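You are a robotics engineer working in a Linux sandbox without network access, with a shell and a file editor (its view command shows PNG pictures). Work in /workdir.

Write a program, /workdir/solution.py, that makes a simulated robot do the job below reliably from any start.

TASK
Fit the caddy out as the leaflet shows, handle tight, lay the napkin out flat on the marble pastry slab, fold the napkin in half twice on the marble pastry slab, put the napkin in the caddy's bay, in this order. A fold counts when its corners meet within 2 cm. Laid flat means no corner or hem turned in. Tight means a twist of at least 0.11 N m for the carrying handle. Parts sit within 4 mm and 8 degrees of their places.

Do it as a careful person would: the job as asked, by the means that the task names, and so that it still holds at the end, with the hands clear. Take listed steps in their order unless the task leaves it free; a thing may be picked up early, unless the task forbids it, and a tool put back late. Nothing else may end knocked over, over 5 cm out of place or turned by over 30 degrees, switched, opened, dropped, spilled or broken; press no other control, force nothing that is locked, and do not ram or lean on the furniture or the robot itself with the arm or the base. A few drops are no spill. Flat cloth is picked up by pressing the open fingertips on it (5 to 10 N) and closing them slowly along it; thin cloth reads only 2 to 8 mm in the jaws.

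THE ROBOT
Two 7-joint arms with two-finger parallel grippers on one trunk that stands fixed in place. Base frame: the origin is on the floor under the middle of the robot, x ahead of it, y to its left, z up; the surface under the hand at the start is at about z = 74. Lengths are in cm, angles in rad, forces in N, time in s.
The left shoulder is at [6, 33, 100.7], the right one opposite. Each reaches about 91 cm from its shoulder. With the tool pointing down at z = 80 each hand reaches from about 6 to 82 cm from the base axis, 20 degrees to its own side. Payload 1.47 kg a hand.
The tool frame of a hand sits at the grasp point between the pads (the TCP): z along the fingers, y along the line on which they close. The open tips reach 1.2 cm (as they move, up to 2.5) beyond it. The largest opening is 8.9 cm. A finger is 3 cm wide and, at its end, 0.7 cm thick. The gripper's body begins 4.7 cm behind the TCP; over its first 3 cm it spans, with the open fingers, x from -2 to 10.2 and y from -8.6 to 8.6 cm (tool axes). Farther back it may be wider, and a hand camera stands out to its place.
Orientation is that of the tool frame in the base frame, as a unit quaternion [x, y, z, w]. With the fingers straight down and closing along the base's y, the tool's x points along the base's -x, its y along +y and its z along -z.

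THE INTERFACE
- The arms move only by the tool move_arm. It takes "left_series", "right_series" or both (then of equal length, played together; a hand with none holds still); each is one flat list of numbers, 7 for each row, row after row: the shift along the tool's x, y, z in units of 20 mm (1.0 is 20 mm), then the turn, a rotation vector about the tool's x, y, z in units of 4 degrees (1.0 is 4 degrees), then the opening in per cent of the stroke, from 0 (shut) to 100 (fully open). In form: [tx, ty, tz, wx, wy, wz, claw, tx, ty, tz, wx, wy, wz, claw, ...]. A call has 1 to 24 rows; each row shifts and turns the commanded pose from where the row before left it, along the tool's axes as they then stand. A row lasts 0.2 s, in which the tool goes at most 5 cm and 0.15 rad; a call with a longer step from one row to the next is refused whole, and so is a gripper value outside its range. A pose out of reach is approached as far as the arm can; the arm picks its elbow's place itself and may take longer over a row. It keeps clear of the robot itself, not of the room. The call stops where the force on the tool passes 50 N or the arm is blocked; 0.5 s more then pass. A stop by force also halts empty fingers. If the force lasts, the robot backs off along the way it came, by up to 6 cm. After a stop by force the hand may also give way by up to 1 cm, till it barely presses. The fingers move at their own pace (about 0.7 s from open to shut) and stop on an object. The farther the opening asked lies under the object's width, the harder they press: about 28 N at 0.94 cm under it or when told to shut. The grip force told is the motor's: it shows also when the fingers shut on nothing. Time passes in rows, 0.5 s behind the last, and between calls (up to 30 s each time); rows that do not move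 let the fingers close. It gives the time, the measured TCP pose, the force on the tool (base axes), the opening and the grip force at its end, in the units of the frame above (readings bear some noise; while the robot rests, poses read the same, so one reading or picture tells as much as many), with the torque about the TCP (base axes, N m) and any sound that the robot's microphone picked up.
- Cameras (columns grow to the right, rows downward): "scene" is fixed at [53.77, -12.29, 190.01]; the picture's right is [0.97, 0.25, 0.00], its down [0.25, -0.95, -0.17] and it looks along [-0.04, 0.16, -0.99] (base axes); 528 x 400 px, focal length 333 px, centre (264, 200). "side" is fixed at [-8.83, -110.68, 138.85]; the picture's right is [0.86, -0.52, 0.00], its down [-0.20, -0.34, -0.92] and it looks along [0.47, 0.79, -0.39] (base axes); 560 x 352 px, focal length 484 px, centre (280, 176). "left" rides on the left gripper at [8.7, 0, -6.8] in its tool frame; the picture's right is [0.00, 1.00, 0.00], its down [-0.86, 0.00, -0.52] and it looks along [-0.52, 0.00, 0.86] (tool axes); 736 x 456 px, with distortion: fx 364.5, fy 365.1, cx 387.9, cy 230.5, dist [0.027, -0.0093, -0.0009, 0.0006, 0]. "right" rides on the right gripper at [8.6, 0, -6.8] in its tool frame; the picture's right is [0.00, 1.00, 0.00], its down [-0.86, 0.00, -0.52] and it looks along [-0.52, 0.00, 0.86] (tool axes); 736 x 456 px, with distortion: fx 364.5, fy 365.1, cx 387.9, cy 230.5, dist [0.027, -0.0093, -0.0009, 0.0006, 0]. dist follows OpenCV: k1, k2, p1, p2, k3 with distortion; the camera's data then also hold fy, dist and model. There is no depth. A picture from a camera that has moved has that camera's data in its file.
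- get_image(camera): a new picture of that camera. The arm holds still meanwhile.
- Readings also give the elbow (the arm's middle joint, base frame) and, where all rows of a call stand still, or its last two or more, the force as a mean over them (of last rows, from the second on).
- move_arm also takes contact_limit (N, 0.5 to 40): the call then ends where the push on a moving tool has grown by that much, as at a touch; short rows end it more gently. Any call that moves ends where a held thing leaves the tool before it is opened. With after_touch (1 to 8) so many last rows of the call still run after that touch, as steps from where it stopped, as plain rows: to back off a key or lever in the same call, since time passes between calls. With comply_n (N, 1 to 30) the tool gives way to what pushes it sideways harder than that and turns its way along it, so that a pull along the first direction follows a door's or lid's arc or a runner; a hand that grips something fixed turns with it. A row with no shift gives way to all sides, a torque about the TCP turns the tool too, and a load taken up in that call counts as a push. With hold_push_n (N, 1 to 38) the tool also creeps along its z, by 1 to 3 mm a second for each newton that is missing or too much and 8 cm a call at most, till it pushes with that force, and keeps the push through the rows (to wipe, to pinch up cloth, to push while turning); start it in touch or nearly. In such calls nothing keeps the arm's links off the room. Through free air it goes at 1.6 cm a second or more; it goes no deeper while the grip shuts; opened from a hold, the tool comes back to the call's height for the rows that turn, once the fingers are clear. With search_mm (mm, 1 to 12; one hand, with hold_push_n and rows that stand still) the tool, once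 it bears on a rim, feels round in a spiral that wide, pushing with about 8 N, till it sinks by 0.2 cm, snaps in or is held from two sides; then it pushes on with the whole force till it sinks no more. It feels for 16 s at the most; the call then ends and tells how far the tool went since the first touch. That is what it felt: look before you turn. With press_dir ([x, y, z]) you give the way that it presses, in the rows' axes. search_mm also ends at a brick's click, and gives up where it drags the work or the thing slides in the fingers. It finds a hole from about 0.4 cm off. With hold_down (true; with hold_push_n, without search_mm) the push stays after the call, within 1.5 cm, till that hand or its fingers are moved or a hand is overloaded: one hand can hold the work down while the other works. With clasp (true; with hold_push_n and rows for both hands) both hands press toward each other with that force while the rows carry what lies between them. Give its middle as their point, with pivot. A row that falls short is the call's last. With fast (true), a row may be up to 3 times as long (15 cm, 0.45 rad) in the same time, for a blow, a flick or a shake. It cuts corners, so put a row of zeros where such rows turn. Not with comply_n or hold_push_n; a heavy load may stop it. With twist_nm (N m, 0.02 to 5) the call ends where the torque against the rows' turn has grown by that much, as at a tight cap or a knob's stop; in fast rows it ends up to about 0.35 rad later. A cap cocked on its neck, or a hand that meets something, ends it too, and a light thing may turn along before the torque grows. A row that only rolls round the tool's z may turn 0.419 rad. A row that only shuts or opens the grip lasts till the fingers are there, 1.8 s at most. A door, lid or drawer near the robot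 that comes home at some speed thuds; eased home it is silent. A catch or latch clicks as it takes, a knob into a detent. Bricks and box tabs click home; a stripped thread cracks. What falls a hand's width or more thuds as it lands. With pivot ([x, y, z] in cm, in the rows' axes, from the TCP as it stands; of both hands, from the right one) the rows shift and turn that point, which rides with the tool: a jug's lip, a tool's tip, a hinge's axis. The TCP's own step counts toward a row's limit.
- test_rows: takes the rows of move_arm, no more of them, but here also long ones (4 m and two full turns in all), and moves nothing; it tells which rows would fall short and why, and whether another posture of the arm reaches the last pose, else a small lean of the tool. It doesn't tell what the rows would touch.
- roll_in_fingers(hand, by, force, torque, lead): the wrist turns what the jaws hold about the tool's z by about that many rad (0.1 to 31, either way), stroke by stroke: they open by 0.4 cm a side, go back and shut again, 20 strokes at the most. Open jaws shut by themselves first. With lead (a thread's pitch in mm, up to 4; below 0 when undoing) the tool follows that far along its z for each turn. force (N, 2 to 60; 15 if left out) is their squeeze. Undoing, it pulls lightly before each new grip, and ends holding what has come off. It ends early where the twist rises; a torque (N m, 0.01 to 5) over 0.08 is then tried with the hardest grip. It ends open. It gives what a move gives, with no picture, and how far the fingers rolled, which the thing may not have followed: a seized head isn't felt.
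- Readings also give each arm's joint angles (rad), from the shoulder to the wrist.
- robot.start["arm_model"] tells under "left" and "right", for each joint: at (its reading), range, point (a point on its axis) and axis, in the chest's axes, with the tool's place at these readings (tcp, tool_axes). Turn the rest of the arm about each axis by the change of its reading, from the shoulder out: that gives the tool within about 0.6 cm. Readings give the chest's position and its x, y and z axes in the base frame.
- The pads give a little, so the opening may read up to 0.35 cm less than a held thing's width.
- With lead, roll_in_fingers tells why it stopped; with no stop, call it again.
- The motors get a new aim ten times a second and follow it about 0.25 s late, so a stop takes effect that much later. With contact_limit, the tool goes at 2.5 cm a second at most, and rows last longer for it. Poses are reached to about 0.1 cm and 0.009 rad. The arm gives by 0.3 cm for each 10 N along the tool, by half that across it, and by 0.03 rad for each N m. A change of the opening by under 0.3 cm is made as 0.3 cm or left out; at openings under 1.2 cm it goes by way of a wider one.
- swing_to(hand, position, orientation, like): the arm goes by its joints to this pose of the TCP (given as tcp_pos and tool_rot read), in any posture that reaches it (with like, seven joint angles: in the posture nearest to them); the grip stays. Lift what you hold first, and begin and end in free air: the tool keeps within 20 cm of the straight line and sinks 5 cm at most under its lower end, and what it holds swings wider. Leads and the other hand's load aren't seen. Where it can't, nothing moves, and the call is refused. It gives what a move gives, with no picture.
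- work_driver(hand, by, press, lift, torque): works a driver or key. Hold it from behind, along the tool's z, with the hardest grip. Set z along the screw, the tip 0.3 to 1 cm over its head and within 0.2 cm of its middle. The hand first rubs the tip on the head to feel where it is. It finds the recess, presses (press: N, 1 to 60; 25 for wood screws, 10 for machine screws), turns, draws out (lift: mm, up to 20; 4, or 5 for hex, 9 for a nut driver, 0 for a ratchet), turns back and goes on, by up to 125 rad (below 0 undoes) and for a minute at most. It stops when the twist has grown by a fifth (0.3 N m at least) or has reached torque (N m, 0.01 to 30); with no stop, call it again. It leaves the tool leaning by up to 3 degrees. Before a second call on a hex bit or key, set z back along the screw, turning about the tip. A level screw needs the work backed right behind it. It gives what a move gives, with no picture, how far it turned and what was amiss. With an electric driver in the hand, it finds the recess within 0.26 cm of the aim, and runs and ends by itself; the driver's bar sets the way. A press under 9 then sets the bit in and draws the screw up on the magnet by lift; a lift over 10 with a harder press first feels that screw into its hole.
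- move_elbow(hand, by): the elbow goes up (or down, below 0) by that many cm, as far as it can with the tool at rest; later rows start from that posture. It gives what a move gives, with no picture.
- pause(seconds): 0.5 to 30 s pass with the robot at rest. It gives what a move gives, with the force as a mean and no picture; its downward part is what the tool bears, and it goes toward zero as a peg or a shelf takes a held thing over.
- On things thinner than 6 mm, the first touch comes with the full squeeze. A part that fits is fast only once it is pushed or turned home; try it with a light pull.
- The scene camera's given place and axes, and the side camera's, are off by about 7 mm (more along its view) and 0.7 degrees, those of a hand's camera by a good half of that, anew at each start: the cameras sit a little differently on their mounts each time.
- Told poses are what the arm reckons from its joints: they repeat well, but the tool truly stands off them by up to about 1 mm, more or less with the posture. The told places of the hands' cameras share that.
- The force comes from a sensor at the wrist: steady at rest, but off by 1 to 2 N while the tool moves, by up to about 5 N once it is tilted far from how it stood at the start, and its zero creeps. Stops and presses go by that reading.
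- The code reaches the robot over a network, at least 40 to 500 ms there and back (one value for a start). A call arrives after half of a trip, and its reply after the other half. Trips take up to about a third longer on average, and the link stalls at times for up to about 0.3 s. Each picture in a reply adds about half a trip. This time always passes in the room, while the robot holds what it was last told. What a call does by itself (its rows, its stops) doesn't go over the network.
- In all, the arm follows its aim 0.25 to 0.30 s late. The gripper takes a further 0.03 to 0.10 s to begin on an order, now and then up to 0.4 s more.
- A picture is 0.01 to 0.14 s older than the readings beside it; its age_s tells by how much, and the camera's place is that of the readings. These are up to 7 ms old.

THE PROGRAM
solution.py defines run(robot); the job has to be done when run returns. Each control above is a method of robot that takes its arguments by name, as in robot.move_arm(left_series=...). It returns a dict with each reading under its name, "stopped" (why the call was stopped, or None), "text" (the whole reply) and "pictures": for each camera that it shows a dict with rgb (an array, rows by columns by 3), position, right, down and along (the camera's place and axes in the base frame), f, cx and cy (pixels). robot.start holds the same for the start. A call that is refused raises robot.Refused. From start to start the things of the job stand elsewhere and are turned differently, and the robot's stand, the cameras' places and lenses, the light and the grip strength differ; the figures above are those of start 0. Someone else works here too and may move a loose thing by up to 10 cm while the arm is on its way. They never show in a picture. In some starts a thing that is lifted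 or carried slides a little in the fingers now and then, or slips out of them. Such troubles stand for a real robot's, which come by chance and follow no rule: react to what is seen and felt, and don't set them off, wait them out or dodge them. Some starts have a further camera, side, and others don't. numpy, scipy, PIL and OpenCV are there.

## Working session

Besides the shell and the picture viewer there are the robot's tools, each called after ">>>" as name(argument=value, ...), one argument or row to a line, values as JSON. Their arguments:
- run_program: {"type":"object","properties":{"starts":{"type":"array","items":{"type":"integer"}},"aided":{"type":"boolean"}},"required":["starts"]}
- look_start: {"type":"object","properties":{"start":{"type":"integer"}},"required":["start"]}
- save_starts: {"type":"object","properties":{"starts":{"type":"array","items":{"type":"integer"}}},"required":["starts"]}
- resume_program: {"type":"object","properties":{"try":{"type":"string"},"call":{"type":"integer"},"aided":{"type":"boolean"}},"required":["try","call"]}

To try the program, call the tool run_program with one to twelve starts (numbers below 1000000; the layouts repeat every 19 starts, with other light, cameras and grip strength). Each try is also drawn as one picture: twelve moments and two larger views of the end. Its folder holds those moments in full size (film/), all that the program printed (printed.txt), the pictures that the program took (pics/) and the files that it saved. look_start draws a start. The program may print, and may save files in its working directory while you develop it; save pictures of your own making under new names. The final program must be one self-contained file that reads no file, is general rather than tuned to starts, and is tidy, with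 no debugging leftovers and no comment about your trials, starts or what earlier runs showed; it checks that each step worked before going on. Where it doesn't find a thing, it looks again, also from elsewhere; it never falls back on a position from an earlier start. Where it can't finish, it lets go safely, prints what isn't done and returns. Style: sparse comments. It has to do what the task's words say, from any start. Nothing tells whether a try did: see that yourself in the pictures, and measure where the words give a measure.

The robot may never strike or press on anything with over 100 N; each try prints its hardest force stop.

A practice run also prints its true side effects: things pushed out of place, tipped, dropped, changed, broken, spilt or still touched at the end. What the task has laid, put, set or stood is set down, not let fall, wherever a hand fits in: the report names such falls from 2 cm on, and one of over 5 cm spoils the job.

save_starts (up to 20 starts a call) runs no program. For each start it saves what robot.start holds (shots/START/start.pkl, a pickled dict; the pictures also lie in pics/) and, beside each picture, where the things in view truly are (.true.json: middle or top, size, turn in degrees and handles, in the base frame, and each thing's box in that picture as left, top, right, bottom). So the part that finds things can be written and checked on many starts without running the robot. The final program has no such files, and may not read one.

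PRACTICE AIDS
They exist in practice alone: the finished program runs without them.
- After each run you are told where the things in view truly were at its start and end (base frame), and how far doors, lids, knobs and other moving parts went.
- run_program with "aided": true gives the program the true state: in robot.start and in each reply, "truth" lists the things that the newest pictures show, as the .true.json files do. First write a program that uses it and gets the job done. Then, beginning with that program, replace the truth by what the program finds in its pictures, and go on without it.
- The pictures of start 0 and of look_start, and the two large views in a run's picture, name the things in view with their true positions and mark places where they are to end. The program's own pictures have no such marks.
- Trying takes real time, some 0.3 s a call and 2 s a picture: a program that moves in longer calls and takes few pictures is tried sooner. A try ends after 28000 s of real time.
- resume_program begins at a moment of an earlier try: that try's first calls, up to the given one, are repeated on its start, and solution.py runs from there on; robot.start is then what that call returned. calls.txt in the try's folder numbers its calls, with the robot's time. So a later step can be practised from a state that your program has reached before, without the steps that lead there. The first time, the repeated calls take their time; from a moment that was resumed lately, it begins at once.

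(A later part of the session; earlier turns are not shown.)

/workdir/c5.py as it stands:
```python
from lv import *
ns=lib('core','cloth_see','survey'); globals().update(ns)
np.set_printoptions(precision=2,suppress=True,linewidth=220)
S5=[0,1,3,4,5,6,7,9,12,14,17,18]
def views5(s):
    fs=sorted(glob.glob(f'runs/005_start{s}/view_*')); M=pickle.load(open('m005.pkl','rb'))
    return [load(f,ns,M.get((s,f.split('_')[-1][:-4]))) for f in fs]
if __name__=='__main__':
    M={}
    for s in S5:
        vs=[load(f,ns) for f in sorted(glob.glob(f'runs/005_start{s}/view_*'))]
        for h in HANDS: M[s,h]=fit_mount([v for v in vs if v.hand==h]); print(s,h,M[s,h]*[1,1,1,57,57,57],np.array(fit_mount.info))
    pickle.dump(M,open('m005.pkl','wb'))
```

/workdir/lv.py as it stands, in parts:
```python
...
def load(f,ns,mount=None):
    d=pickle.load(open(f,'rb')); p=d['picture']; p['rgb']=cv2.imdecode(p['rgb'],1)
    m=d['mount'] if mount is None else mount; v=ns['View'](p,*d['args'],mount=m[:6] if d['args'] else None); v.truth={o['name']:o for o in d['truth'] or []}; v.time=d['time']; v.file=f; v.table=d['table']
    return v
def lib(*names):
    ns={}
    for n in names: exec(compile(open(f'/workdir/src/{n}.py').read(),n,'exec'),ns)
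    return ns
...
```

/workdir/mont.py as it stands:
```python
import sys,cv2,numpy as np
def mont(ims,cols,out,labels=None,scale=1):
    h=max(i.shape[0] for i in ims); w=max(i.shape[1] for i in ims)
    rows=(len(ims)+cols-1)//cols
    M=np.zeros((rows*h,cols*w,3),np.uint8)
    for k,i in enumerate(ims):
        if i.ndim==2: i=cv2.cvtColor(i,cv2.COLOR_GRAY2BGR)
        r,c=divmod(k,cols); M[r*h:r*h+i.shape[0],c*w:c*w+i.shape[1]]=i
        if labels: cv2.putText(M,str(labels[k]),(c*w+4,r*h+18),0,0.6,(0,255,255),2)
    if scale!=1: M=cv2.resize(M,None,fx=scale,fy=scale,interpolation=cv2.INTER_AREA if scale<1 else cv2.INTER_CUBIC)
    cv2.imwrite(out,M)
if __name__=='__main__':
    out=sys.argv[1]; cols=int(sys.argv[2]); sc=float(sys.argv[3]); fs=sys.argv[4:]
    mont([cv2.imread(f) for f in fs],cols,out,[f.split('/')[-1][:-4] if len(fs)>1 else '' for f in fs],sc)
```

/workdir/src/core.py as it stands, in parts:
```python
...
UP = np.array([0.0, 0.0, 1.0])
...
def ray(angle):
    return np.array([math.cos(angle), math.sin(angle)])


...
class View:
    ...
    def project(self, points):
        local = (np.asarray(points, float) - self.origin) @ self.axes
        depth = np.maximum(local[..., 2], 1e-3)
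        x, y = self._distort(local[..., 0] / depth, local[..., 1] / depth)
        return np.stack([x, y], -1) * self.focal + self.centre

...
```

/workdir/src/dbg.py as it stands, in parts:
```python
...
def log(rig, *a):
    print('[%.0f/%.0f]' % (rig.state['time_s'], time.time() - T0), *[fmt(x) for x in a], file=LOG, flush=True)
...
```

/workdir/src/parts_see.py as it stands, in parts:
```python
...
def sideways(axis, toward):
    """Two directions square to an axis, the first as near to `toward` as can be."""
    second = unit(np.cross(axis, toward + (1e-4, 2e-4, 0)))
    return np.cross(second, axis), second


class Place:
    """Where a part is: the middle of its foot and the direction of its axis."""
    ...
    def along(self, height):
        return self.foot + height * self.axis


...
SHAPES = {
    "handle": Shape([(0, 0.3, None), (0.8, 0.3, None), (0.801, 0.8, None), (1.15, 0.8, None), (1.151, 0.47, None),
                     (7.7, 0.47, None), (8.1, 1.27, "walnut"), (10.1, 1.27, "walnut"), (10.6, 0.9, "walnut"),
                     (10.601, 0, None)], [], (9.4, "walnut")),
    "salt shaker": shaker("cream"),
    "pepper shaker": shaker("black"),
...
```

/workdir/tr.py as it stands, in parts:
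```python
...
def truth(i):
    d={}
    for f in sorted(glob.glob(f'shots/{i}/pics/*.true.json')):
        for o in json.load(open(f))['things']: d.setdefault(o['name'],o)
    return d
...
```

```bash
cd /workdir/runs && f() { grep -v -E '^(right_elbow|chest|left joints)' 008_start$1/log.txt | cut -c1-230; }; for s in 2 7; do echo == $s; f $s | grep -E 'pot|lid|lowered|searched|went|roll' | tail -22; done; echo == 6; f 6 | grep -A30 'seated 18' | head -40; f 6 | grep -B1 'found 12 pepper'
```

```text
== 2
[57/83] found 12 mustard pot [36.23, 43.94, 75.02] [-0.0, 0.0, 1.0] [0.7, 0.81] ERR [[0.03, -0.16, 0.02], 0]
[57/83] found 12 lid [49.31, 35.76, 75.04] [0.0, 0.0, 1.0] [0.84, 0.92] ERR [[0.01, -0.14, 0.09], 0]
[76/115]  lowered 0.33 [-0.6, 0.4, 0.7] [-0.03, 0.0, 0.33]
[138/213] roll [49.98, 18.31, 86.72] 3.81 None ['time_s: 138.0', 'fingers rolled: 17.977', 'strokes: 7']
[160/248] roll [49.95, 18.3, 86.74] 3.81 the twist at the wrist rose to the torque asked for ['time_s: 159.8', 'fingers rolled: 0.524', 'strokes: 2', 'stopped: the twist at the wrist rose to the torque asked for']
[181/285]  lowered 0.22 [0.3, 0.1, 0.6] [0.03, 0.02, 0.22]
[201/322]  lowered 1.31 [-0.3, 0.1, 0.9] [0.04, 0.01, 1.31]
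[207/333]  searched 0.11 [-0.98, 0.38, 4.52] [-0.1, 0.33, 0.11] 411, -1.571]
the left tool went since the first touch: [-0.1, 0.28, -1.2]
[232/376]  lowered 0.03 [0.3, -0.1, 0.4] [0.0, 0.01, 0.03]
[240/388] close 25 mustard pot [0.02, 0.05, 0.07] [0.0, -0.0, 1.0] [0.61, 0.82] ERR [[0.05, -0.11, 0.1], 0]
[250/405] held 26 mustard pot [-0.01, -0.02, -0.18] [0.04, -0.0, -1.0] [0.85, 0.71] 4.35 ERR [[0.06, -0.18, 0.22], 1]
[253/411]  lowered 0.77 [0.3, -1.1, -1.1] [-0.05, -0.08, 0.77]
[257/417] seated 27 mustard pot [-0.08, 0.07, 0.15] [0.0, -0.03, 1.0] [0.66, 0.38] ERR [[-0.04, 0.01, -0.02], 0] GOAL [[0.04, 0.01, -0.17], 0]
[262/425] close 28 lid [-0.02, 0.13, 0.05] [0.0, -0.0, 1.0] [0.87, 0.69] ERR [[-0.01, -0.02, 0.14], 0]
[271/441] held 29 lid [0.1, -0.01, -0.01] [-0.03, 0.0, -1.0] [0.79, 0.41] 1.41 ERR [[0.03, -0.09, 0.1], 0]
[271/441]  pot [0.01, 0.02, -3.6] [0.36, 0.04] ERR [[0.06, -0.83, -0.1], 0]
[274/446]  lowered 0.8 [-0.1, -0.3, 0.0] [0.04, -0.01, 0.8]
[291/487]  searched 0.72 [-0.44, 0.44, 5.11] [0.1, 0.2, 0.72] 2.354, -0.066, 1.173, 0.073]
the left tool went since the first touch: [0.01, 0.26, -0.07]
[295/494] seated 30 lid [0.14, 0.16, -0.11] [0.0, -0.04, 1.0] [0.38, 0.68] ERR [[0.2, -0.52, -0.56], 11] GOAL [[0.06, -0.63, -0.45], 11]
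== 7
[69/97] found 12 mustard pot [40.03, 42.52, 74.99] [-0.05, 0.44, 0.9] [0.77, 0.7] ERR [[0.21, 0.14, 0.07], 29]
[69/97] found 12 lid [47.53, 32.28, 75.06] [-0.0, -0.0, 1.0] [0.77, 0.8] ERR [[0.23, 0.08, 0.11], 0]
[92/132]  lowered 0.39 [-0.4, -0.1, 0.5] [-0.06, 0.06, 0.39]
[164/246] roll [58.42, 16.16, 86.73] 3.8 the twist at the wrist rose to the torque asked for ['time_s: 163.8', 'fingers rolled: 17.959', 'strokes: 8', 'stopped: the twist at the wrist rose to the torque asked for']
[190/289]  lowered 0.1 [-0.2, -0.1, 0.4] [-0.02, -0.01, 0.1]
[221/342]  lowered 0.3 [-0.4, -0.1, 0.5] [-0.04, 0.03, 0.3]
[249/386]  lowered 0.07 [-0.2, 0.0, 0.7] [0.07, -0.02, 0.07]
[259/403] close 25 mustard pot [-0.14, 0.07, 0.32] [-0.02, 0.36, 0.93] [0.52, 0.74] ERR [[0.15, 0.06, 0.46], 28]
[272/428] held 26 mustard pot [-0.06, -0.09, 0.13] [0.02, 0.02, -1.0] [0.88, 0.56] 4.32 ERR [[-0.03, -0.23, 0.21], 2]
[276/435]  lowered 1.67 [0.3, -0.3, 0.5] [0.0, -0.02, 1.67]
[290/474]  searched 0.48 [0.03, -1.18, 4.81] [-0.97, -0.59, 0.48] 8, 2.346, -0.201, 1.194, 0.195]
the left tool went since the first touch: [-1.04, -0.51, -0.07]
[295/484] seated 27 mustard pot [-0.15, 0.07, -0.17] [-0.09, -0.01, 1.0] [0.45, 0.18] ERR [[0.64, 0.56, -0.41], 0] GOAL [[0.99, 0.5, -0.23], 0]
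[300/490] close 28 lid [-0.16, -0.11, 0.05] [-0.0, -0.0, 1.0] [0.92, 0.64] ERR [[0.06, -0.03, 0.16], 0]
[311/509] held 29 lid [0.07, 0.03, 0.02] [-0.02, -0.0, -1.0] [0.66, 0.22] 1.36 ERR [[0.02, -0.15, 0.04], 0]
[311/509]  pot [-0.14, -0.01, -3.6] [0.31, 0.05] ERR [[1.26, 0.22, 0.12], 0]
[315/515]  lowered 0.6 [-0.7, 0.4, 0.4] [-0.04, -0.02, 0.6]
[333/559]  searched 0.55 [-0.7, 0.19, 6.19] [-0.07, 0.16, 0.55]  2.346, -0.199, 1.194, 0.195]
the left tool went since the first touch: [-0.13, 0.25, -0.02]
[338/567] seated 30 lid [-0.17, 0.33, 0.42] [-0.0, -0.0, 1.0] [0.9, 0.54] ERR [[-0.12, 0.05, -0.01], 0] GOAL [[0.06, -0.28, -0.43], 0]
== 6
[198/301] seated 18 salt shaker [-0.27, -0.29, 0.16] [0.05, 0.05, 1.0] [0.73, 0.85] ERR [[-0.18, -0.06, 0.15], 0] GOAL [[-0.06, 0.07, -0.0], 0]
[211/323]  other [26.96, 48.78, 76.17] [-0.09, 0.99, -0.05] [0.65, 0.42]
[211/323] found 21 pepper shaker [26.96, 48.78, 76.17] [-0.09, 0.99, -0.05] [0.65, 0.42] ERR [[0.07, -0.33, 0.32], 90]
[226/347]  other [22.39, 45.62, 76.49] [0.56, 0.81, 0.16] [0.63, 0.19]
[226/347] found 24 pepper shaker [22.39, 45.62, 76.49] [0.56, 0.81, 0.16] [0.63, 0.19] ERR [[-2.35, -4.1, 1.3], 90]
[242/370]  other [26.72, 48.33, 74.88] [-0.05, 0.99, 0.14] [0.61, 0.39]
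[242/370] found 27 pepper shaker [26.72, 48.33, 74.88] [-0.05, 0.99, 0.14] [0.61, 0.39] ERR [[-0.06, -0.8, -0.36], 90]
[256/391]  other [49.26, 34.81, 73.93] [0.14, -0.47, 0.87] [0.39, 0.26]
[256/391] found 30 pepper shaker [49.26, 34.81, 73.93] [0.14, -0.47, 0.87] [0.39, 0.26] ERR [[23.12, -19.13, 1.11], 90]
[256/391] Traceback (most recent call last):
  File "solution.py", line 1200, in run
    fitter.fit_out()
    ~~~~~~~~~~~~~~^^
  File "solution.py", line 1150, in fit_out
    place = self.take(name)
  File "solution.py", line 1030, in take
    before = self.locate(name)
  File "solution.py", line 981, in locate
    raise Failed(f"the {name} was not found")
<run_path>.Failed: the pepper shaker was not found

[61/85]  other [26.8, 48.15, 75.43] [-0.07, 1.0, 0.04] [0.55, 0.47]
[61/85] found 12 pepper shaker [26.8, 48.15, 75.43] [-0.07, 1.0, 0.04] [0.55, 0.47] ERR [[-0.02, -0.96, -0.15], 90]
```

```bash
cd /workdir/runs && f() { grep -v -E '^(right_elbow|chest|left joints)' 008_start$1/log.txt | cut -c1-200; }; for s in 4 14; do echo == $s; f $s | grep -v -E 'grasp|setting| caddy|other' | tail -n +9; done
```

```text
== 4
[61/92] close 13 handle [0.06, 0.09, 0.11] [0.0, 0.0, 1.0] [0.9, 0.77] ERR [[0.03, -0.04, 0.11], 0]
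[66/98]  shut 2.55 False [0.06, -0.69, 0.15] [0.02, 0.06, 0.0]
[69/106] held 14 handle [-0.09, 0.04, 0.2] [0.0, -0.01, -1.0] [0.81, 0.72] 2.55 ERR [[-0.02, 0.02, -0.05], 0]
[73/112]  lowered 0.23 [-0.2, -0.1, 0.3] [0.04, 0.01, 0.23]
[135/203] roll [50.48, 17.87, 86.72] 3.8 None ['time_s: 135.3', 'fingers rolled: 18.151', 'strokes: 7']
[156/234]   ! stopped: the twist at the wrist rose to the torque asked for
[156/234] roll [50.52, 17.88, 86.73] 3.8 the twist at the wrist rose to the torque asked for ['time_s: 155.9', 'fingers rolled: 0.367', 'strokes: 2', 'stopped: the twist at the wrist rose to the torqu
[160/240] seated 15 handle [0.04, 0.1, 0.18] [0.0, 0.0, 1.0] [0.93, 0.59] ERR [[0.01, -0.08, 0.16], 0] GOAL [[-0.06, -0.2, -0.02], 0]
[163/245] close 16 salt shaker [0.03, 0.12, 0.09] [0.0, 0.0, 1.0] [0.88, 0.89] ERR [[0.04, -0.02, 0.03], 0]
[168/253]  shut 3.36 False [-0.31, -0.96, 0.34] [0.04, 0.04, 0.02]
[170/260] held 17 salt shaker [-0.04, -0.04, -0.03] [0.01, -0.01, -1.0] [0.87, 0.45] 3.36 ERR [[0.07, 0.01, 0.0], 0]
[175/267]  lowered 0.15 [-0.3, -0.7, 0.2] [0.03, -0.04, 0.15]
[179/274] seated 18 salt shaker [-0.36, 0.2, -0.01] [0.06, -0.03, 1.0] [0.71, 0.73] ERR [[-0.21, 0.11, -0.02], 0] GOAL [[-0.04, 0.01, -0.0], 0]
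[182/279] close 19 pepper shaker [0.04, 0.14, 0.12] [0.0, -0.0, 1.0] [0.75, 0.53] ERR [[-0.01, -0.01, -0.04], 0]
[188/287]  shut 3.4 False [0.02, -0.87, 0.09] [-0.01, -0.03, -0.02]
[194/299] held 20 pepper shaker [0.02, 0.21, -0.12] [0.02, -0.01, -1.0] [0.91, 0.19] 3.4 ERR [[-0.13, 0.18, 0.08], 0]
[198/306]  lowered 0.14 [-0.6, -0.5, 0.0] [0.0, -0.03, 0.14]
[202/314] seated 21 pepper shaker [0.02, 0.09, 0.22] [-0.02, -0.02, 1.0] [0.67, 0.31] ERR [[-0.14, 0.28, 0.16], 0] GOAL [[-0.1, 0.26, -0.06], 0]
[211/326] close 22 toothpick holder [0.1, 0.15, -0.21] [0.0, 0.0, 1.0] [0.67, 0.42] ERR [[0.09, 0.02, -0.15], 0]
[223/344] found 25 toothpick holder [48.65, 25.26, 75.07] [0.0, 0.0, 1.0] [0.69, 0.74] ERR [[-0.05, -0.14, 0.07], 0]
[229/351] close 26 toothpick holder [0.13, 0.21, -0.23] [0.0, 0.0, 1.0] [0.71, 0.39] ERR [[0.08, 0.08, -0.16], 0]
[241/371] found 29 toothpick holder [48.66, 25.27, 75.07] [0.0, 0.0, 1.0] [0.71, 0.74] ERR [[-0.04, -0.13, 0.07], 0]
[246/378] close 30 toothpick holder [0.12, 0.17, -0.21] [0.0, 0.0, 1.0] [0.59, 0.4] ERR [[0.08, 0.04, -0.13], 0]
[261/399] found 33 toothpick holder [48.66, 25.28, 74.97] [0.0, 0.0, 1.0] [0.69, 0.72] ERR [[-0.04, -0.12, -0.03], 0]
[266/405] close 34 toothpick holder [0.11, 0.16, -0.21] [0.0, 0.0, 1.0] [0.64, 0.38] ERR [[0.07, 0.04, -0.24], 0]
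[279/425] found 37 toothpick holder [48.68, 25.27, 75.06] [0.0, 0.0, 1.0] [0.7, 0.74] ERR [[-0.02, -0.13, 0.06], 0]
[284/433] close 38 toothpick holder [0.11, 0.18, -0.19] [0.0, 0.0, 1.0] [0.6, 0.43] ERR [[0.09, 0.05, -0.13], 0]
[295/451] found 41 toothpick holder [48.66, 25.28, 75.06] [0.0, 0.0, 1.0] [0.7, 0.74] ERR [[-0.04, -0.12, 0.06], 0]
[300/458] close 42 toothpick holder [0.13, 0.16, -0.25] [0.0, 0.0, 1.0] [0.7, 0.36] ERR [[0.1, 0.04, -0.19], 0]
[315/480] found 45 toothpick holder [48.67, 25.25, 75.09] [0.0, 0.0, 1.0] [0.69, 0.74] ERR [[-0.03, -0.15, 0.09], 0]
[320/488] close 46 toothpick holder [0.1, 0.19, -0.24] [0.0, 0.0, 1.0] [0.61, 0.42] ERR [[0.07, 0.04, -0.15], 0]
[333/507] found 49 toothpick holder [48.68, 25.28, 75.09] [0.0, 0.0, 1.0] [0.69, 0.73] ERR [[-0.02, -0.12, 0.09], 0]
[338/514] close 50 toothpick holder [0.12, 0.19, -0.25] [0.0, 0.0, 1.0] [0.74, 0.4] ERR [[0.1, 0.07, -0.16], 0]
[343/522]  shut 2.76 False [0.2, -0.77, 0.18] [-0.05, 0.03, 0.02]
[347/529] held 51 toothpick holder [-0.21, -0.05, 0.0] [0.05, 0.04, -1.0] [0.67, 0.37] 2.76 ERR [[0.1, -0.1, -0.11], 0]
[352/538]  lowered 0.1 [-0.1, -0.7, 0.1] [0.02, 0.03, 0.1]
[356/544] seated 52 toothpick holder [-0.18, 0.01, -0.04] [0.05, -0.0, 1.0] [0.64, 0.32] ERR [[-0.06, 0.0, -0.22], 0] GOAL [[-0.04, 0.01, -0.18], 0]
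[360/550] close 53 mustard pot [0.04, 0.15, 0.02] [0.0, -0.0, 1.0] [0.84, 0.73] ERR [[0.12, -0.02, 0.01], 0]
[365/555]  shut 4.37 False [0.11, -0.38, -0.02] [-0.08, 0.0, 0.03]
[370/562] held 54 mustard pot [0.01, -0.01, -0.24] [0.06, 0.0, -1.0] [0.83, 0.7] 4.37 ERR [[0.21, -0.06, 0.26], 0]
[373/567]  lowered 1.65 [1.3, -0.2, -1.1] [0.04, -0.08, 1.65]
[392/608]  searched 0.48 [0.83, -0.79, 4.72] [-0.13, -0.19, 0.48]  -0.464, 1.286, 0.422]
the left tool went since the first touch: [-0.17, -0.17, -0.13]
[396/616] seated 55 mustard pot [-0.57, -0.23, 0.39] [0.13, 0.01, 0.99] [0.61, 0.31] ERR [[0.1, -0.05, 0.13], 0] GOAL [[0.4, 0.16, -0.25], 0]
[399/621] close 56 lid [-0.08, 0.14, -0.19] [-0.0, -0.0, 1.0] [0.85, 0.88] ERR [[-0.09, 0.02, -0.07], 0]
[403/626]  shut 1.36 False [0.18, -0.67, 0.9] [0.04, 0.01, 0.02]
[406/634] held 57 lid [0.21, 0.01, -0.03] [-0.03, 0.01, -1.0] [0.73, 0.34] 1.36 ERR [[0.09, 0.04, -0.07], 0]
[406/634]  pot [0.18, 0.03, -3.6] [0.49, 0.35] ERR [[0.13, -0.11, -0.1], 0]
[410/642]  lowered 0.08 [0.0, -0.1, 0.7] [0.07, -0.01, 0.08]
[414/648] seated 58 lid [-0.2, 0.13, -0.05] [-0.0, -0.02, 1.0] [0.83, 0.82] ERR [[-0.17, 0.08, -0.1], 0] GOAL [[0.03, -0.01, -0.05], 0]
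== 14
[64/89] close 13 handle [-0.06, -0.4, 0.14] [0.0, -0.0, 1.0] [0.3, -0.11] ERR [[1.28, 2.2, -2.04], 0]
[76/110] found 16 handle [50.44, 50.25, 73.6] [-0.0, 0.0, 1.0] [0.6, 0.87] ERR [[1.44, 2.55, -2.2], 0]
[80/117] close 17 handle [-0.15, -0.3, 0.27] [-0.0, 0.0, 1.0] [0.25, -0.11] ERR [[1.29, 2.25, -1.94], 0]
[93/138] found 20 handle [50.55, 50.28, 73.52] [-0.0, 0.0, 1.0] [0.63, 0.89] ERR [[1.55, 2.58, -2.28], 0]
[97/144] close 21 handle [-0.25, -0.31, 0.32] [-0.0, -0.0, 1.0] [0.24, -0.11] ERR [[1.29, 2.28, -1.96], 0]
[112/169] found 24 handle [50.07, 49.53, 74.11] [-0.0, 0.0, 1.0] [0.65, 0.79] ERR [[1.07, 1.83, -1.69], 0]
[116/175] close 25 handle [0.22, 0.23, -0.3] [0.0, 0.0, 1.0] [0.24, -0.2] ERR [[1.29, 2.06, -1.98], 0]
[129/194] found 28 handle [50.57, 50.27, 73.48] [-0.0, 0.0, 1.0] [0.61, 0.88] ERR [[1.57, 2.57, -2.32], 0]
[133/201] close 29 handle [-0.36, -0.35, 0.14] [-0.0, 0.0, 1.0] [0.26, -0.11] ERR [[1.2, 2.23, -2.18], 0]
[145/220] found 32 handle [49.07, 47.88, 75.83] [-0.0, -0.0, 1.0] [0.97, 0.63] ERR [[0.07, 0.18, 0.03], 0]
[150/226] close 33 handle [0.01, 0.04, 0.27] [-0.0, 0.0, 1.0] [0.99, 0.78] ERR [[0.08, 0.23, 0.3], 0]
[154/233]  shut 2.59 False [0.14, 0.35, 0.49] [-0.0, 0.1, -0.06]
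[158/241] held 34 handle [-0.02, 0.03, 0.12] [-0.0, -0.03, -1.0] [0.88, 0.65] 2.59 ERR [[0.15, 0.09, 0.12], 1]
[162/246]  lowered 0.49 [0.2, 0.3, 0.9] [0.02, 0.02, 0.49]
[233/360]   ! stopped: the twist at the wrist rose to the torque asked for
[233/360] roll [35.57, 30.41, 87.03] 3.92 the twist at the wrist rose to the torque asked for ['time_s: 232.7', 'fingers rolled: 18.169', 'strokes: 8', 'stopped: the twist at the wrist rose to the tor
[236/368] seated 35 handle [-0.2, 0.05, 0.16] [-0.0, -0.0, 1.0] [0.82, 0.59] ERR [[-0.08, -0.11, 0.13], 0] GOAL [[0.12, -0.15, -0.03], 0]
[240/374] close 36 salt shaker [0.03, -0.36, 0.02] [0.0, -0.0, 1.0] [0.88, 0.92] ERR [[-0.06, -0.12, 0.11], 0]
[246/382]  shut 3.36 False [-0.03, 0.13, 0.23] [-0.03, -0.01, 0.01]
[250/390] held 37 salt shaker [0.08, -0.09, -0.09] [0.21, 0.0, -0.98] [0.96, 0.59] 3.36 ERR [[-0.09, -0.17, 0.21], 0]
[254/397]  lowered 0.25 [-0.1, 0.6, 0.5] [-0.03, -0.04, 0.25]
[258/403] seated 38 salt shaker [0.3, 0.22, 0.19] [-0.05, -0.03, 1.0] [0.83, 0.85] ERR [[0.02, -0.04, 0.15], 0] GOAL [[-0.1, -0.15, -0.03], 0]
[264/412] close 39 pepper shaker [0.05, -0.08, -0.03] [-0.0, -0.0, 1.0] [0.78, 0.84] ERR [[-0.06, 0.18, -0.06], 0]
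[270/419]  shut 3.36 False [0.53, -0.05, 0.4] [-0.05, 0.03, -0.02]
[276/432] held 40 pepper shaker [0.3, -0.07, -0.24] [0.01, -0.01, -1.0] [0.77, 0.11] 3.36 ERR [[-0.06, -0.11, 0.11], 1]
[279/438]  lowered 1.29 [0.1, 0.0, -0.4] [-0.07, 0.02, 1.29]
[293/472]   ! stopped in row 3 (left hand): it sank and bears again, or is held from two sides; the commanded pose is now the measured one
[293/472]  searched 0.28 [-0.54, -0.72, 4.62] [-0.28, -0.07, 0.28] 96, -6.109]
the left tool went since the first touch: [-0.2, -0.11, 0.01]
stopped in row 3 (left hand): it sank and bears again, or is held from two sides; the commanded pose is now the measured one
[297/480] seated 41 pepper shaker [-0.02, 0.11, 0.21] [-0.04, -0.03, 1.0] [0.78, 0.23] ERR [[0.01, -0.08, 0.1], 0] GOAL [[0.14, -0.1, -0.11], 0]
[301/488] close 42 toothpick holder [0.03, -0.34, -0.17] [-0.0, -0.0, 1.0] [0.81, 0.61] ERR [[-0.04, -0.11, -0.16], 0]
[307/495]  shut 2.8 False [0.04, -0.03, 0.41] [0.1, -0.04, -0.07]
[312/510] held 43 toothpick holder [-0.25, -0.19, -0.02] [0.04, 0.06, -1.0] [0.68, 0.36] 2.8 ERR [[-0.01, -0.13, -0.04], 0]
[317/518]  lowered 0.13 [0.7, -0.2, 0.8] [0.0, -0.01, 0.13]
[321/525] seated 44 toothpick holder [-0.17, -0.03, 0.08] [0.06, 0.0, 1.0] [0.77, 0.35] ERR [[-0.01, 0.06, -0.04], 0] GOAL [[-0.01, 0.08, -0.11], 0]
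[325/531] close 45 mustard pot [0.01, -0.01, 0.12] [0.0, -0.0, 1.0] [0.44, 0.8] ERR [[-0.03, 0.24, 0.3], 0]
[330/538]  shut 4.35 False [0.15, -0.02, 0.75] [-0.03, 0.0, 0.05]
[333/547] held 46 mustard pot [-0.04, -0.1, -0.05] [0.06, 0.0, -1.0] [0.87, 0.58] 4.35 ERR [[0.09, 0.09, 0.33], 0]
[337/554]  lowered 1.08 [2.7, 0.9, -1.2] [0.11, -0.06, 1.08]
[354/594]  searched 0.47 [0.52, 0.19, 5.16] [-0.45, -0.12, 0.47]  0.012, 1.173, 0.005]
the left tool went since the first touch: [-0.48, -0.12, -0.15]
[359/603] seated 47 mustard pot [-0.79, -0.18, 0.44] [0.11, 0.03, 0.99] [0.57, 0.3] ERR [[0.05, 0.05, 0.21], 0] GOAL [[0.61, 0.16, -0.22], 0]
[363/609] close 48 lid [0.07, -0.05, 0.02] [-0.0, -0.0, 1.0] [0.78, 0.91] ERR [[-0.01, 0.14, 0.18], 0]
[367/614]  shut 1.41 False [0.36, -0.26, 0.27] [-0.04, -0.01, -0.02]
[370/622] held 49 lid [0.07, -0.11, 0.07] [-0.03, -0.0, -1.0] [0.68, 0.43] 1.36 ERR [[0.09, 0.05, 0.1], 0]
[370/622]  pot [-0.22, 0.08, -3.6] [0.43, -0.08] ERR [[-0.39, 0.02, -0.11], 0]
[373/628]  lowered 0.76 [0.1, -0.4, 0.7] [0.0, 0.03, 0.76]
[380/646]   ! stopped in row 3 (left hand): it sank and bears again, or is held from two sides; the commanded pose is now the measured one
[380/646]  searched 0.19 [0.81, -0.59, 5.31] [0.23, 0.04, 0.19] 42, -2.967]
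the left tool went since the first touch: [0.11, 0.04, -0.53]
stopped in row 3 (left hand): it sank and bears again, or is held from two sides; the commanded pose is now the measured one
[384/653] seated 50 lid [0.04, 0.1, -0.09] [0.0, -0.02, 1.0] [0.79, 0.89] ERR [[-0.15, 0.1, -0.16], 0] GOAL [[-0.19, 0.02, -0.07], 0]
```

```bash
cd /workdir && cat lv.py p1.py p2.py p3.py; cat src/survey.py
```

```text
import sys,pickle,glob,cv2,numpy as np
sys.path.insert(0,'/workdir/src')
from mont import mont
def load(f,ns,mount=None):
    d=pickle.load(open(f,'rb')); p=d['picture']; p['rgb']=cv2.imdecode(p['rgb'],1)
    m=d['mount'] if mount is None else mount; v=ns['View'](p,*d['args'],mount=m[:6] if d['args'] else None); v.truth={o['name']:o for o in d['truth'] or []}; v.time=d['time']; v.file=f; v.table=d['table']
    return v
def lib(*names):
    ns={}
    for n in names: exec(compile(open(f'/workdir/src/{n}.py').read(),n,'exec'),ns)
    return ns
def top(im): return np.ascontiguousarray(im[::-1,::-1,::-1] if im.ndim==3 else im[::-1,::-1])
def draw_cloth(c,v=None,crop=26,tips=True):
    im=c.rgb.copy(); im[~c.seen]//=2; g=c.grid
    P=lambda xy:tuple(int(round(t)) for t in g.cell(xy)[::-1])
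    for p in c.outline: im[P(p)[1],P(p)[0]]=(255,255,0)
    for ce,a in c.checks: cv2.circle(im,P(ce),3,(255,255,255),-1)
    for h in c.hems: cv2.line(im,P(h.ends[0]),P(h.ends[1]),(255,0,255),2); cv2.circle(im,P(h.ends[0]),5,(0,0,255),[1,2,-1][int(2*h.corner[0])]); cv2.circle(im,P(h.ends[1]),5,(0,0,255),[1,2,-1][int(2*h.corner[1])])
    if v is not None and 'napkin' in v.truth:
        for q in v.truth['napkin']['own_corners']: cv2.circle(im,P(v.on_plane(v.project(q),g.z)),3,(255,0,0),-1)
    x,y=P(c.centre); n=int(crop/g.step); im=cv2.copyMakeBorder(im,n,n,n,n,0)[y:y+2*n,x:x+2*n]
    im=top(im)
    if tips:
        for sc,p,o in c.tips()[:3]:
            q=P(p); q=(n-(q[0]-x),n-(q[1]-y)); cv2.putText(im,'%.1f'%sc,q,0,0.5,(255,0,0),2); cv2.circle(im,q,2,(255,0,0),-1)
    return im
from c5 import *
import time
ns=lib('core','survey','cloth_see','parts_see'); globals().update(ns)
import c5; c5.ns=ns
NAMES={'handle':'carrying handle','lid':'mustard pot lid'}
def prep(s):
    vs=views5(s); T={}
    for v in vs[::-1]:
        for k,o in v.truth.items(): T.setdefault(k,o)
    sl=T['marble pastry slab']['top']; g=Grid(sl,20,0.25,74); W=[]
    for v in vs:
        if v.hand!='left': continue
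        rgb=v.sample(v.rgb,g.points); ok=v.sees(g.points)&(greenness(rgb)<0.05)
        if ok.sum()>3000:
            px=rgb[ok].astype(float); W.append(np.median(px[px[:,1]>np.percentile(px[:,1],60)],0))
    for v in vs: v.white=np.median(W,0)
    return vs,T
def overlay(v,shape,p,im,k=1,off=(0,0),col=(255,0,255)):
    e=np.array(sideways(p.axis,v.origin-p.foot))
    for z,r in shape.rims:
        for a in np.linspace(0,6.28,30):
            q=(v.project(p.along(z)+r*ray(a)@e)-off+0.5)*k-0.5; cv2.circle(im,(int(round(q[0])),int(round(q[1]))),0 if k==1 else 1,col,-1)
if __name__=='__main__':
  for s in S5:
    vs,T=prep(s); V=[vs[7],vs[9],vs[10]]; c=T['table caddy']; g=Grid(np.array(c['centre'][:2])+(0,12),32,0.5,74)
    sl=Rect(T['marble pastry slab']['top'],0,(47,45)); allowed=((sl.margin(g.xy)<0)&(g.xy[...,0]>sl.centre[0]-25)).astype(np.float32)
    out=[];t=time.time()
    for n,sh in SHAPES.items():
        p=sh.search(V,g,allowed,(74,75,75.8),(0,)); o=T[NAMES.get(n,n)]
        q=sh.search(V,g,allowed,(74,75),(0.5,1.57))
        e=p.along(sh.height/2)-o['centre']; f=q.along(sh.height/2)-o['centre']
        r=sh.refine(V,Place(at(o['centre'],o['foot_top_z'][0])),(0.1,0.1,0.002)); out.append('%s T%.2f,%.2f P%.2f,%.2f [%.1f %.1f %.1f]'%(n[:3],*r.info,*p.info,*e))
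    print(s,' | '.join(out),'%.1fs'%(time.time()-t))
from p1 import *
ims=[]
for s,i in ((0,7),(9,7),(4,9),(12,10),(5,11)):
    vs,T=prep(s); v=vs[i]; print([np.round(vs[j].origin).tolist() for j in (7,9,10,11)])
    for n,sh in SHAPES.items():
        o=T[NAMES.get(n,n)]; p=Place(at(o['centre'],o['foot_top_z'][0])); c=v.project(p.along(sh.height/2)).round().astype(int); R=48
        im=cv2.copyMakeBorder(v.rgb,400,400,400,400,0)[max(0,c[1]+400-R):c[1]+400+R,max(0,c[0]+400-R):c[0]+400+R]
        if im.shape[:2]!=(2*R,2*R): im=np.zeros((2*R,2*R,3),np.uint8)
        im=cv2.resize(im,None,fx=3,fy=3,interpolation=cv2.INTER_CUBIC); overlay(v,sh,p,im,3,c-R); ims.append(im[...,::-1])
mont(ims,6,'v/a.png')
from p1 import *
acc={}
Z=np.arange(-0.5,11.2,0.05); R=np.arange(0.2,2.7,0.025)
for s in S5:
    vs,T=prep(s)
    for n,sh in SHAPES.items():
        o=T[NAMES.get(n,n)]
        if o['tilt']>3: continue
        foot=at(o['centre'],o['foot_top_z'][0])
        for v in vs[7:]:
            if v.hand!='left': continue
            d=v.origin-foot-UP*sh.height/2; ob=math.atan2(norm(d[:2]),d[2])
            if ob<0.2 or norm(d)>45: continue
            if not hasattr(v,'gx'):
                t=v.tones*np.float32((2,1.2,1)); v.gx=cv2.Sobel(t,-1,1,0)/8; v.gy=cv2.Sobel(t,-1,0,1)/8
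            for half,angs in (('far',np.linspace(1.7,4.58,9)),('near',np.linspace(-1.44,1.44,9))):
                for a in angs+bearing(d):
                    P=foot+Z[:,None,None]*UP+R[None,:,None]*at(ray(a),0); px=v.project(P); nn=units(v.project(P+0.01*at(across(ray(a)),0))-px)
                    g=np.linalg.norm(pixel_values(v.gx,px)*nn[...,1:]-pixel_values(v.gy,px)*nn[...,:1],axis=-1); w=pixel_values(v.clear,px)>0.99
                    A=acc.setdefault((n,half),np.zeros((2,)+g.shape)); A[0]+=np.tanh(g/0.12)*w; A[1]+=w
ims=[]
for k,A in acc.items():
    m=A[0]/(A[1]+5); pk=np.argwhere((m==ndimage.maximum_filter(m,(15,9)))&(m>0.3)); print(k,[(round(Z[i],2).item(),round(R[j],2).item(),round(m[i,j],2).item()) for i,j in pk])
    ims.append(cv2.applyColorMap(cv2.resize((m[::-1]*280).clip(0,255).astype(np.uint8),(140,702)),cv2.COLORMAP_INFERNO))
mont(ims,12,'v/a.png',[k[0][:4]+k[1][0] for k in acc])
# ---------------------------------------------------------------- the table

SLAB = (47.0, 45.0)
LEAFLET, LEAFLET_HEIGHT = (19.3, 42.0), 26.5


def greenness(rgb):
    logs = np.log(cv2.GaussianBlur(rgb.astype(np.float32), (0, 0), 0.8) + 6)
    return logs[..., 1] - np.maximum(logs[..., 0], logs[..., 2])


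def fit_rectangle(grid, inside, size, rim):
    """The rectangle of a given size that best holds the positive cells and is rimmed by negative ones."""
    window = Grid((0, 0), np.ceil(norm(size) / 2 + rim), grid.step, 0)

    def best_at(angle):
        depth = Rect((0, 0), angle, size).margin(window.xy)
        inner, outer = depth > 0, (depth <= 0) & (depth > -rim)
        edge = inner & (depth < rim)
        kernel = inner / inner.sum() / 2 + edge / edge.sum() / 4 - outer / outer.sum() / 4
        score = cv2.filter2D(inside, -1, kernel.astype(np.float32), borderType=cv2.BORDER_CONSTANT)
        cell = np.unravel_index(np.argmax(score), score.shape)
        return float(score[cell]), angle, cell

    rough = max(best_at(angle) for angle in np.radians(np.arange(-90, 90, 4)))[1]
    score, angle, cell = max(best_at(rough + change) for change in np.radians(np.arange(-3, 4)))
    return Rect(grid.place(cell), angle, size), score


def fit_outline(views, rect, z, edges, spread, reaches=(6, 3.5, 2.5)):
    """A level thing's place and height, fitted to edges(eye): points and directions in its own frame."""
    def moved(shift):
        return Rect(rect.centre + shift[:2], rect.angle + shift[2], rect.size)

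    def curves(view, shift):
        points, ways = edges(at(moved(shift).local(view.origin), view.origin[2] - z))
        return (lambda shift: at(moved(shift).world(points), z + shift[3] + points[:, 2]),
                at(ways[:, :2] @ moved(shift).axes, ways[:, 2]))

    shift, share = fit_edges(views, curves, (spread[0], *spread), reaches)
    return moved(shift), z + shift[3], share


def lines(*ends, pitch=1.0):
    """Points along straight lines, and their directions."""
    parts = [np.linspace(a, b, int(norm(np.subtract(b, a)) / pitch) + 3)[1:-1] for a, b in ends]
    return np.concatenate(parts), np.concatenate([np.gradient(part, axis=0) / pitch for part in parts])


def find_slab(views, z):
    """The slab, and the place on it that is farthest from anything else."""
    grid = Grid((55, 0), (50, 80), 0.5, z)
    votes, weight = np.zeros(grid.shape, np.float32), np.zeros(grid.shape, np.float32)
    cloth = np.zeros(grid.shape, bool)
    for view in views:
        rgb = view.sample(cv2.GaussianBlur(view.rgb, (0, 0), 0.4 + 0.8 * bool(view.hand)), grid.points) + 4.0
        seen, warmth = view.sees(grid.points), np.log(rgb[..., 0] / rgb[..., 2])
        bright = seen & (rgb[..., 1] > 0.55 * np.percentile(rgb[..., 1][seen], 90))
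        pale = warmth < np.percentile(warmth[bright], 10) + 0.3
        known = seen & (greenness(rgb) < 0.1)
        votes += known * np.where(pale & bright, 1, np.where(pale, -0.2, -1))
        weight += known
        cloth |= seen & ~known
    slab, score = fit_rectangle(grid, votes / np.maximum(weight, 1), SLAB, 1.5)
    bare = np.minimum(ndimage.distance_transform_edt(~ndimage.binary_opening(cloth)) * grid.step,
                      slab.margin(grid.xy)) - 0.1 * (grid.xy[..., 0] - slab.centre[0])
    return slab if score > 0.5 else None, grid.place(np.unravel_index(np.argmax(bare), grid.shape))


def refine_slab(views, slab, z):
    corners = at(Rect((0, 0), 0, SLAB).corners(), 0)
    edges = lines(*zip(corners, np.roll(corners, 1, 0)))
    return fit_outline(views, slab, z, lambda eye: edges, (1.5, 0.03, 0.05), (14, 7, 3.5))[0]


def marble_white(view, slab, z):
    points = at(slab.world(lattice(*[np.arange(-20, 21)] * 2)), z)
    rgb = view.sample(view.soft, points)[view.sees(points)]
    rgb = rgb[rgb[:, 1] < 1.05 * rgb[:, 0]]
    return np.median(rgb[rgb[:, 1] >= np.percentile(rgb[:, 1], 60)], 0) if len(rgb) > 50 else None


def find_leaflet(views, slab, z):
    """The tent card: a white face that leans away from the robot."""
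    depth, half = LEAFLET[0] / 2, LEAFLET[1] / 2

    def on_face(spots):
        return np.array([(depth * (up - 1), side, LEAFLET_HEIGHT * up) for side, up in spots])

    inside = on_face(lattice(np.linspace(1 - half, half - 1, 7), (0.04, 0.25, 0.5, 0.75, 0.96)))
    outside = np.concatenate([on_face(lattice((-half - 1.5, half + 1.5), np.linspace(0.04, 0.9, 6))),
                              lattice([-depth - 1.5], np.linspace(1 - half, half - 1, 10), [0])])
    pictures = []
    for view in views:
        known = view.clear.copy()
        cv2.fillConvexPoly(known, view.project(at(Rect(slab.centre, slab.angle, slab.size + 2).corners(), z))
                           .round().astype(np.int32), 0)
        pictures.append(np.dstack([view.paints["silver"] * known, known]))

    def best_of(angles, centres):
        found = []
        for angle in angles:
            marks = 0
            for sign, spots in ((1, inside), (-1, outside)):
                points = at(centres[:, None] + Rect((0, 0), angle).world(spots), z + spots[:, 2])
                white, known = sum(view.sample(picture, points).sum(1) for view, picture in zip(views, pictures)).T
                marks = marks + sign * (white + 5 * (sign < 0)) / (known + 8)
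            found.append((marks.max(), angle, *centres[marks.argmax()]))
        return max(found)

    _, angle, *centre = best_of(np.arange(-0.6, 0.61, 0.15), lattice(np.arange(50, 105, 2), np.arange(-60, 70, 2)))
    score, angle, *centre = best_of(angle + np.arange(-0.12, 0.13, 0.03), centre + lattice(*[np.arange(-3, 3.1, 0.5)] * 2))
    a, b, c, d = on_face([(-half, 1), (-half, 0), (half, 0), (half, 1)])
    edges = lines((a, b), (b, c), (c, d))
    leaflet = fit_outline(views, Rect(centre, angle, LEAFLET), z, lambda eye: edges, (1.0, 0.03, 0.05), (8, 5, 3))[0]
    find_leaflet.info = score
    return leaflet if score > 0.25 else None


# Edges of an open finger's outline in the tool's axes: start, end and number of probes.
FINGER_EDGES = [((0.9, 4.471, 1.191), (-1.0, 4.471, 1.185), 24), ((-1.543, 4.471, 0.6), (-1.559, 4.471, -1.8), 24),
                ((1.503, 5.02, 1.091), (1.503, 4.72, 1.091), 8), ((1.503, 5.184, -0.1), (1.503, 5.184, 0.9), 16)]
MOUNT_SPREAD = np.array([0.25, 0.25, 0.7, 0.0045, 0.0045, 0.0045])


def fit_mount(views):
    """A hand camera's offset on its mount, from where its pictures show the open fingers."""
    view, grey = views[-1], np.mean([view.rgb for view in views], (0, 3)).astype(np.float32)
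    points = np.concatenate([np.linspace(a, b, count) for a, b, count in FINGER_EDGES])
    ways = np.concatenate([[np.subtract(b, a)] * count for a, b, count in FINGER_EDGES])
    points, ways = np.concatenate([points, points * (1, -1, 1)]), np.concatenate([ways, ways * (-1, 1, -1)])

    def outline(mount):
        view.correct(mount)
        first, second = (view.project(view.pose[0] + p @ view.pose[1].T) for p in (points, points + 0.01 * ways))
        return first, unit(second - first)[:, ::-1] * (-1, 1)

    soft = cv2.GaussianBlur(np.log(grey + 8), (0, 0), 2.5)
    shifts = lattice(*[np.arange(-60, 61, 3)] * 2)[:, None]
    found = []
    for depth in np.arange(-1.9, 2.0, 0.2):
        pixels, out = outline(np.array([0, 0, depth, 0, 0, 0]))
        step = pixel_values(soft, pixels + shifts + 4 * out) - pixel_values(soft, pixels + shifts - 4 * out)
        score = np.tanh(step).mean(1)
        found.append((score.max(), depth, pixels + shifts[score.argmax()], out))
    _, depth, pixels, out = max(found, key=lambda item: item[0])
    x = np.array([0.1, 0.1, depth / MOUNT_SPREAD[2], 0, 0, 0, 0])
    for reach in (8, 4, 3):
        steps = np.arange(-reach, reach + 0.1, 0.25)
        profile = pixel_values(grey, pixels[:, None] + steps[:, None] * out[:, None])
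        slope = ndimage.gaussian_filter1d(profile, 3, axis=1, order=1, mode="nearest")
        weight = np.maximum(slope - 0.5 * slope.max(1, keepdims=True), 0) + 1e-9
        edges = pixels + (weight @ steps / weight.sum(1))[:, None] * out
        usable = (pixels[:, 1] < grey.shape[0] - reach - 3) & (slope.max(1) > 0.7)

        def misfit(x):
            gaps = ((outline(x[:6] * MOUNT_SPREAD)[0] - edges) * out).sum(1) + 0.2 * x[6]
            return np.concatenate([gaps[usable], 0.3 * x])

        fit = least_squares(misfit, x, loss="soft_l1", f_scale=0.3)
        x = fit.x
        pixels, out = outline(x[:6] * MOUNT_SPREAD)
    return x[:6] * MOUNT_SPREAD if usable.mean() > 0.7 and np.median(abs(fit.fun)) < 0.4 else None
```

```bash
cd /workdir && sed -i "s/v=ns\['View'\](p,\*d\['args'\],mount=m\[:6\] if d\['args'\] else None);/v=ns['View'](p,*d['args'],mount=m[:6] if d['args'] and m is not None else None,white=d.get('white'));/" lv.py && cat > q0.py <<'E'
from lv import *
import re,os
ns=lib('core','survey','room','parts_see'); globals().update(ns)
NAMES={'handle':'carrying handle','lid':'mustard pot lid'}
S8=[0,1,2,4,6,7,9,10,14,15,16,18]
def events(run='008',starts=S8):
    for s in starts:
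        d=f'runs/{run}_start{s}'
        for l in open(d+'/log.txt'):
            m=re.match(r'\[\S+\] (close|held|seated|found) (\d+) ([a-z ]+?) \[',l)
            if m: yield s,m[1],m[3],f'{d}/view_{int(m[2]):03d}_left.pkl'
def true_place(v,n):
    o=v.truth.get(NAMES.get(n,n))
    if o is None: return None,None
    return Place(np.array(o['centre'])-UP*SHAPES[n].height/2),o
def crop(v,c,R,k):
    c=np.round(c).astype(int)
    im=cv2.copyMakeBorder(v.rgb,400,400,400,400,0)[max(0,c[1]+400-R):c[1]+400+R,max(0,c[0]+400-R):c[0]+400+R]
    if im.shape[:2]!=(2*R,2*R): im=np.zeros((2*R,2*R,3),np.uint8)
    return cv2.resize(im,None,fx=k,fy=k,interpolation=cv2.INTER_CUBIC),c-R
def rings(v,p,rs,im,k,off,col=(255,0,255),n=40):
    e=np.array(sideways(p.axis,v.origin-p.foot))
    for z,r in rs:
        for a in np.linspace(0,6.28,n):
            q=(v.project(p.along(z)+r*ray(a)@e)-off+0.5)*k-0.5; cv2.circle(im,(int(round(q[0])),int(round(q[1]))),0,col,-1)
E
cat > q1.py <<'E'
from q0 import *
n=sys.argv[1]; ims=[]; lab=[]
for s,kind,name,f in events(starts=[0,1,9]):
    if name==n and kind!='found':
        v=load(f,ns); p,o=true_place(v,n); sh=SHAPES[n]
        im,off=crop(v,v.project(p.along(sh.height/2)),125,2)
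        im=(255*(im/255.)**0.7).astype(np.uint8)
        ims.append(im[...,::-1]); lab.append(f'{s} {kind}')
        if s==0: print(o)
mont(ims,3,'v/a.png',lab)
E
python3 q1.py "mustard pot"
```

```text
{'name': 'mustard pot', 'centre': [40.3, 42.1, 77.1], 'size': [4.4, 4.4, 4.2], 'yaw': 21.0, 'tilt': 0, 'foot_top_z': [75.0, 79.2]}
{'name': 'mustard pot', 'centre': [41.6, 5.3, 80.8], 'size': [4.4, 4.4, 4.2], 'yaw': -31.0, 'tilt': 0, 'foot_top_z': [78.7, 83.0]}
{'name': 'mustard pot', 'centre': [41.6, 5.3, 77.7], 'size': [4.4, 4.4, 4.2], 'yaw': -31.0, 'tilt': 0, 'foot_top_z': [75.6, 79.8]}
```

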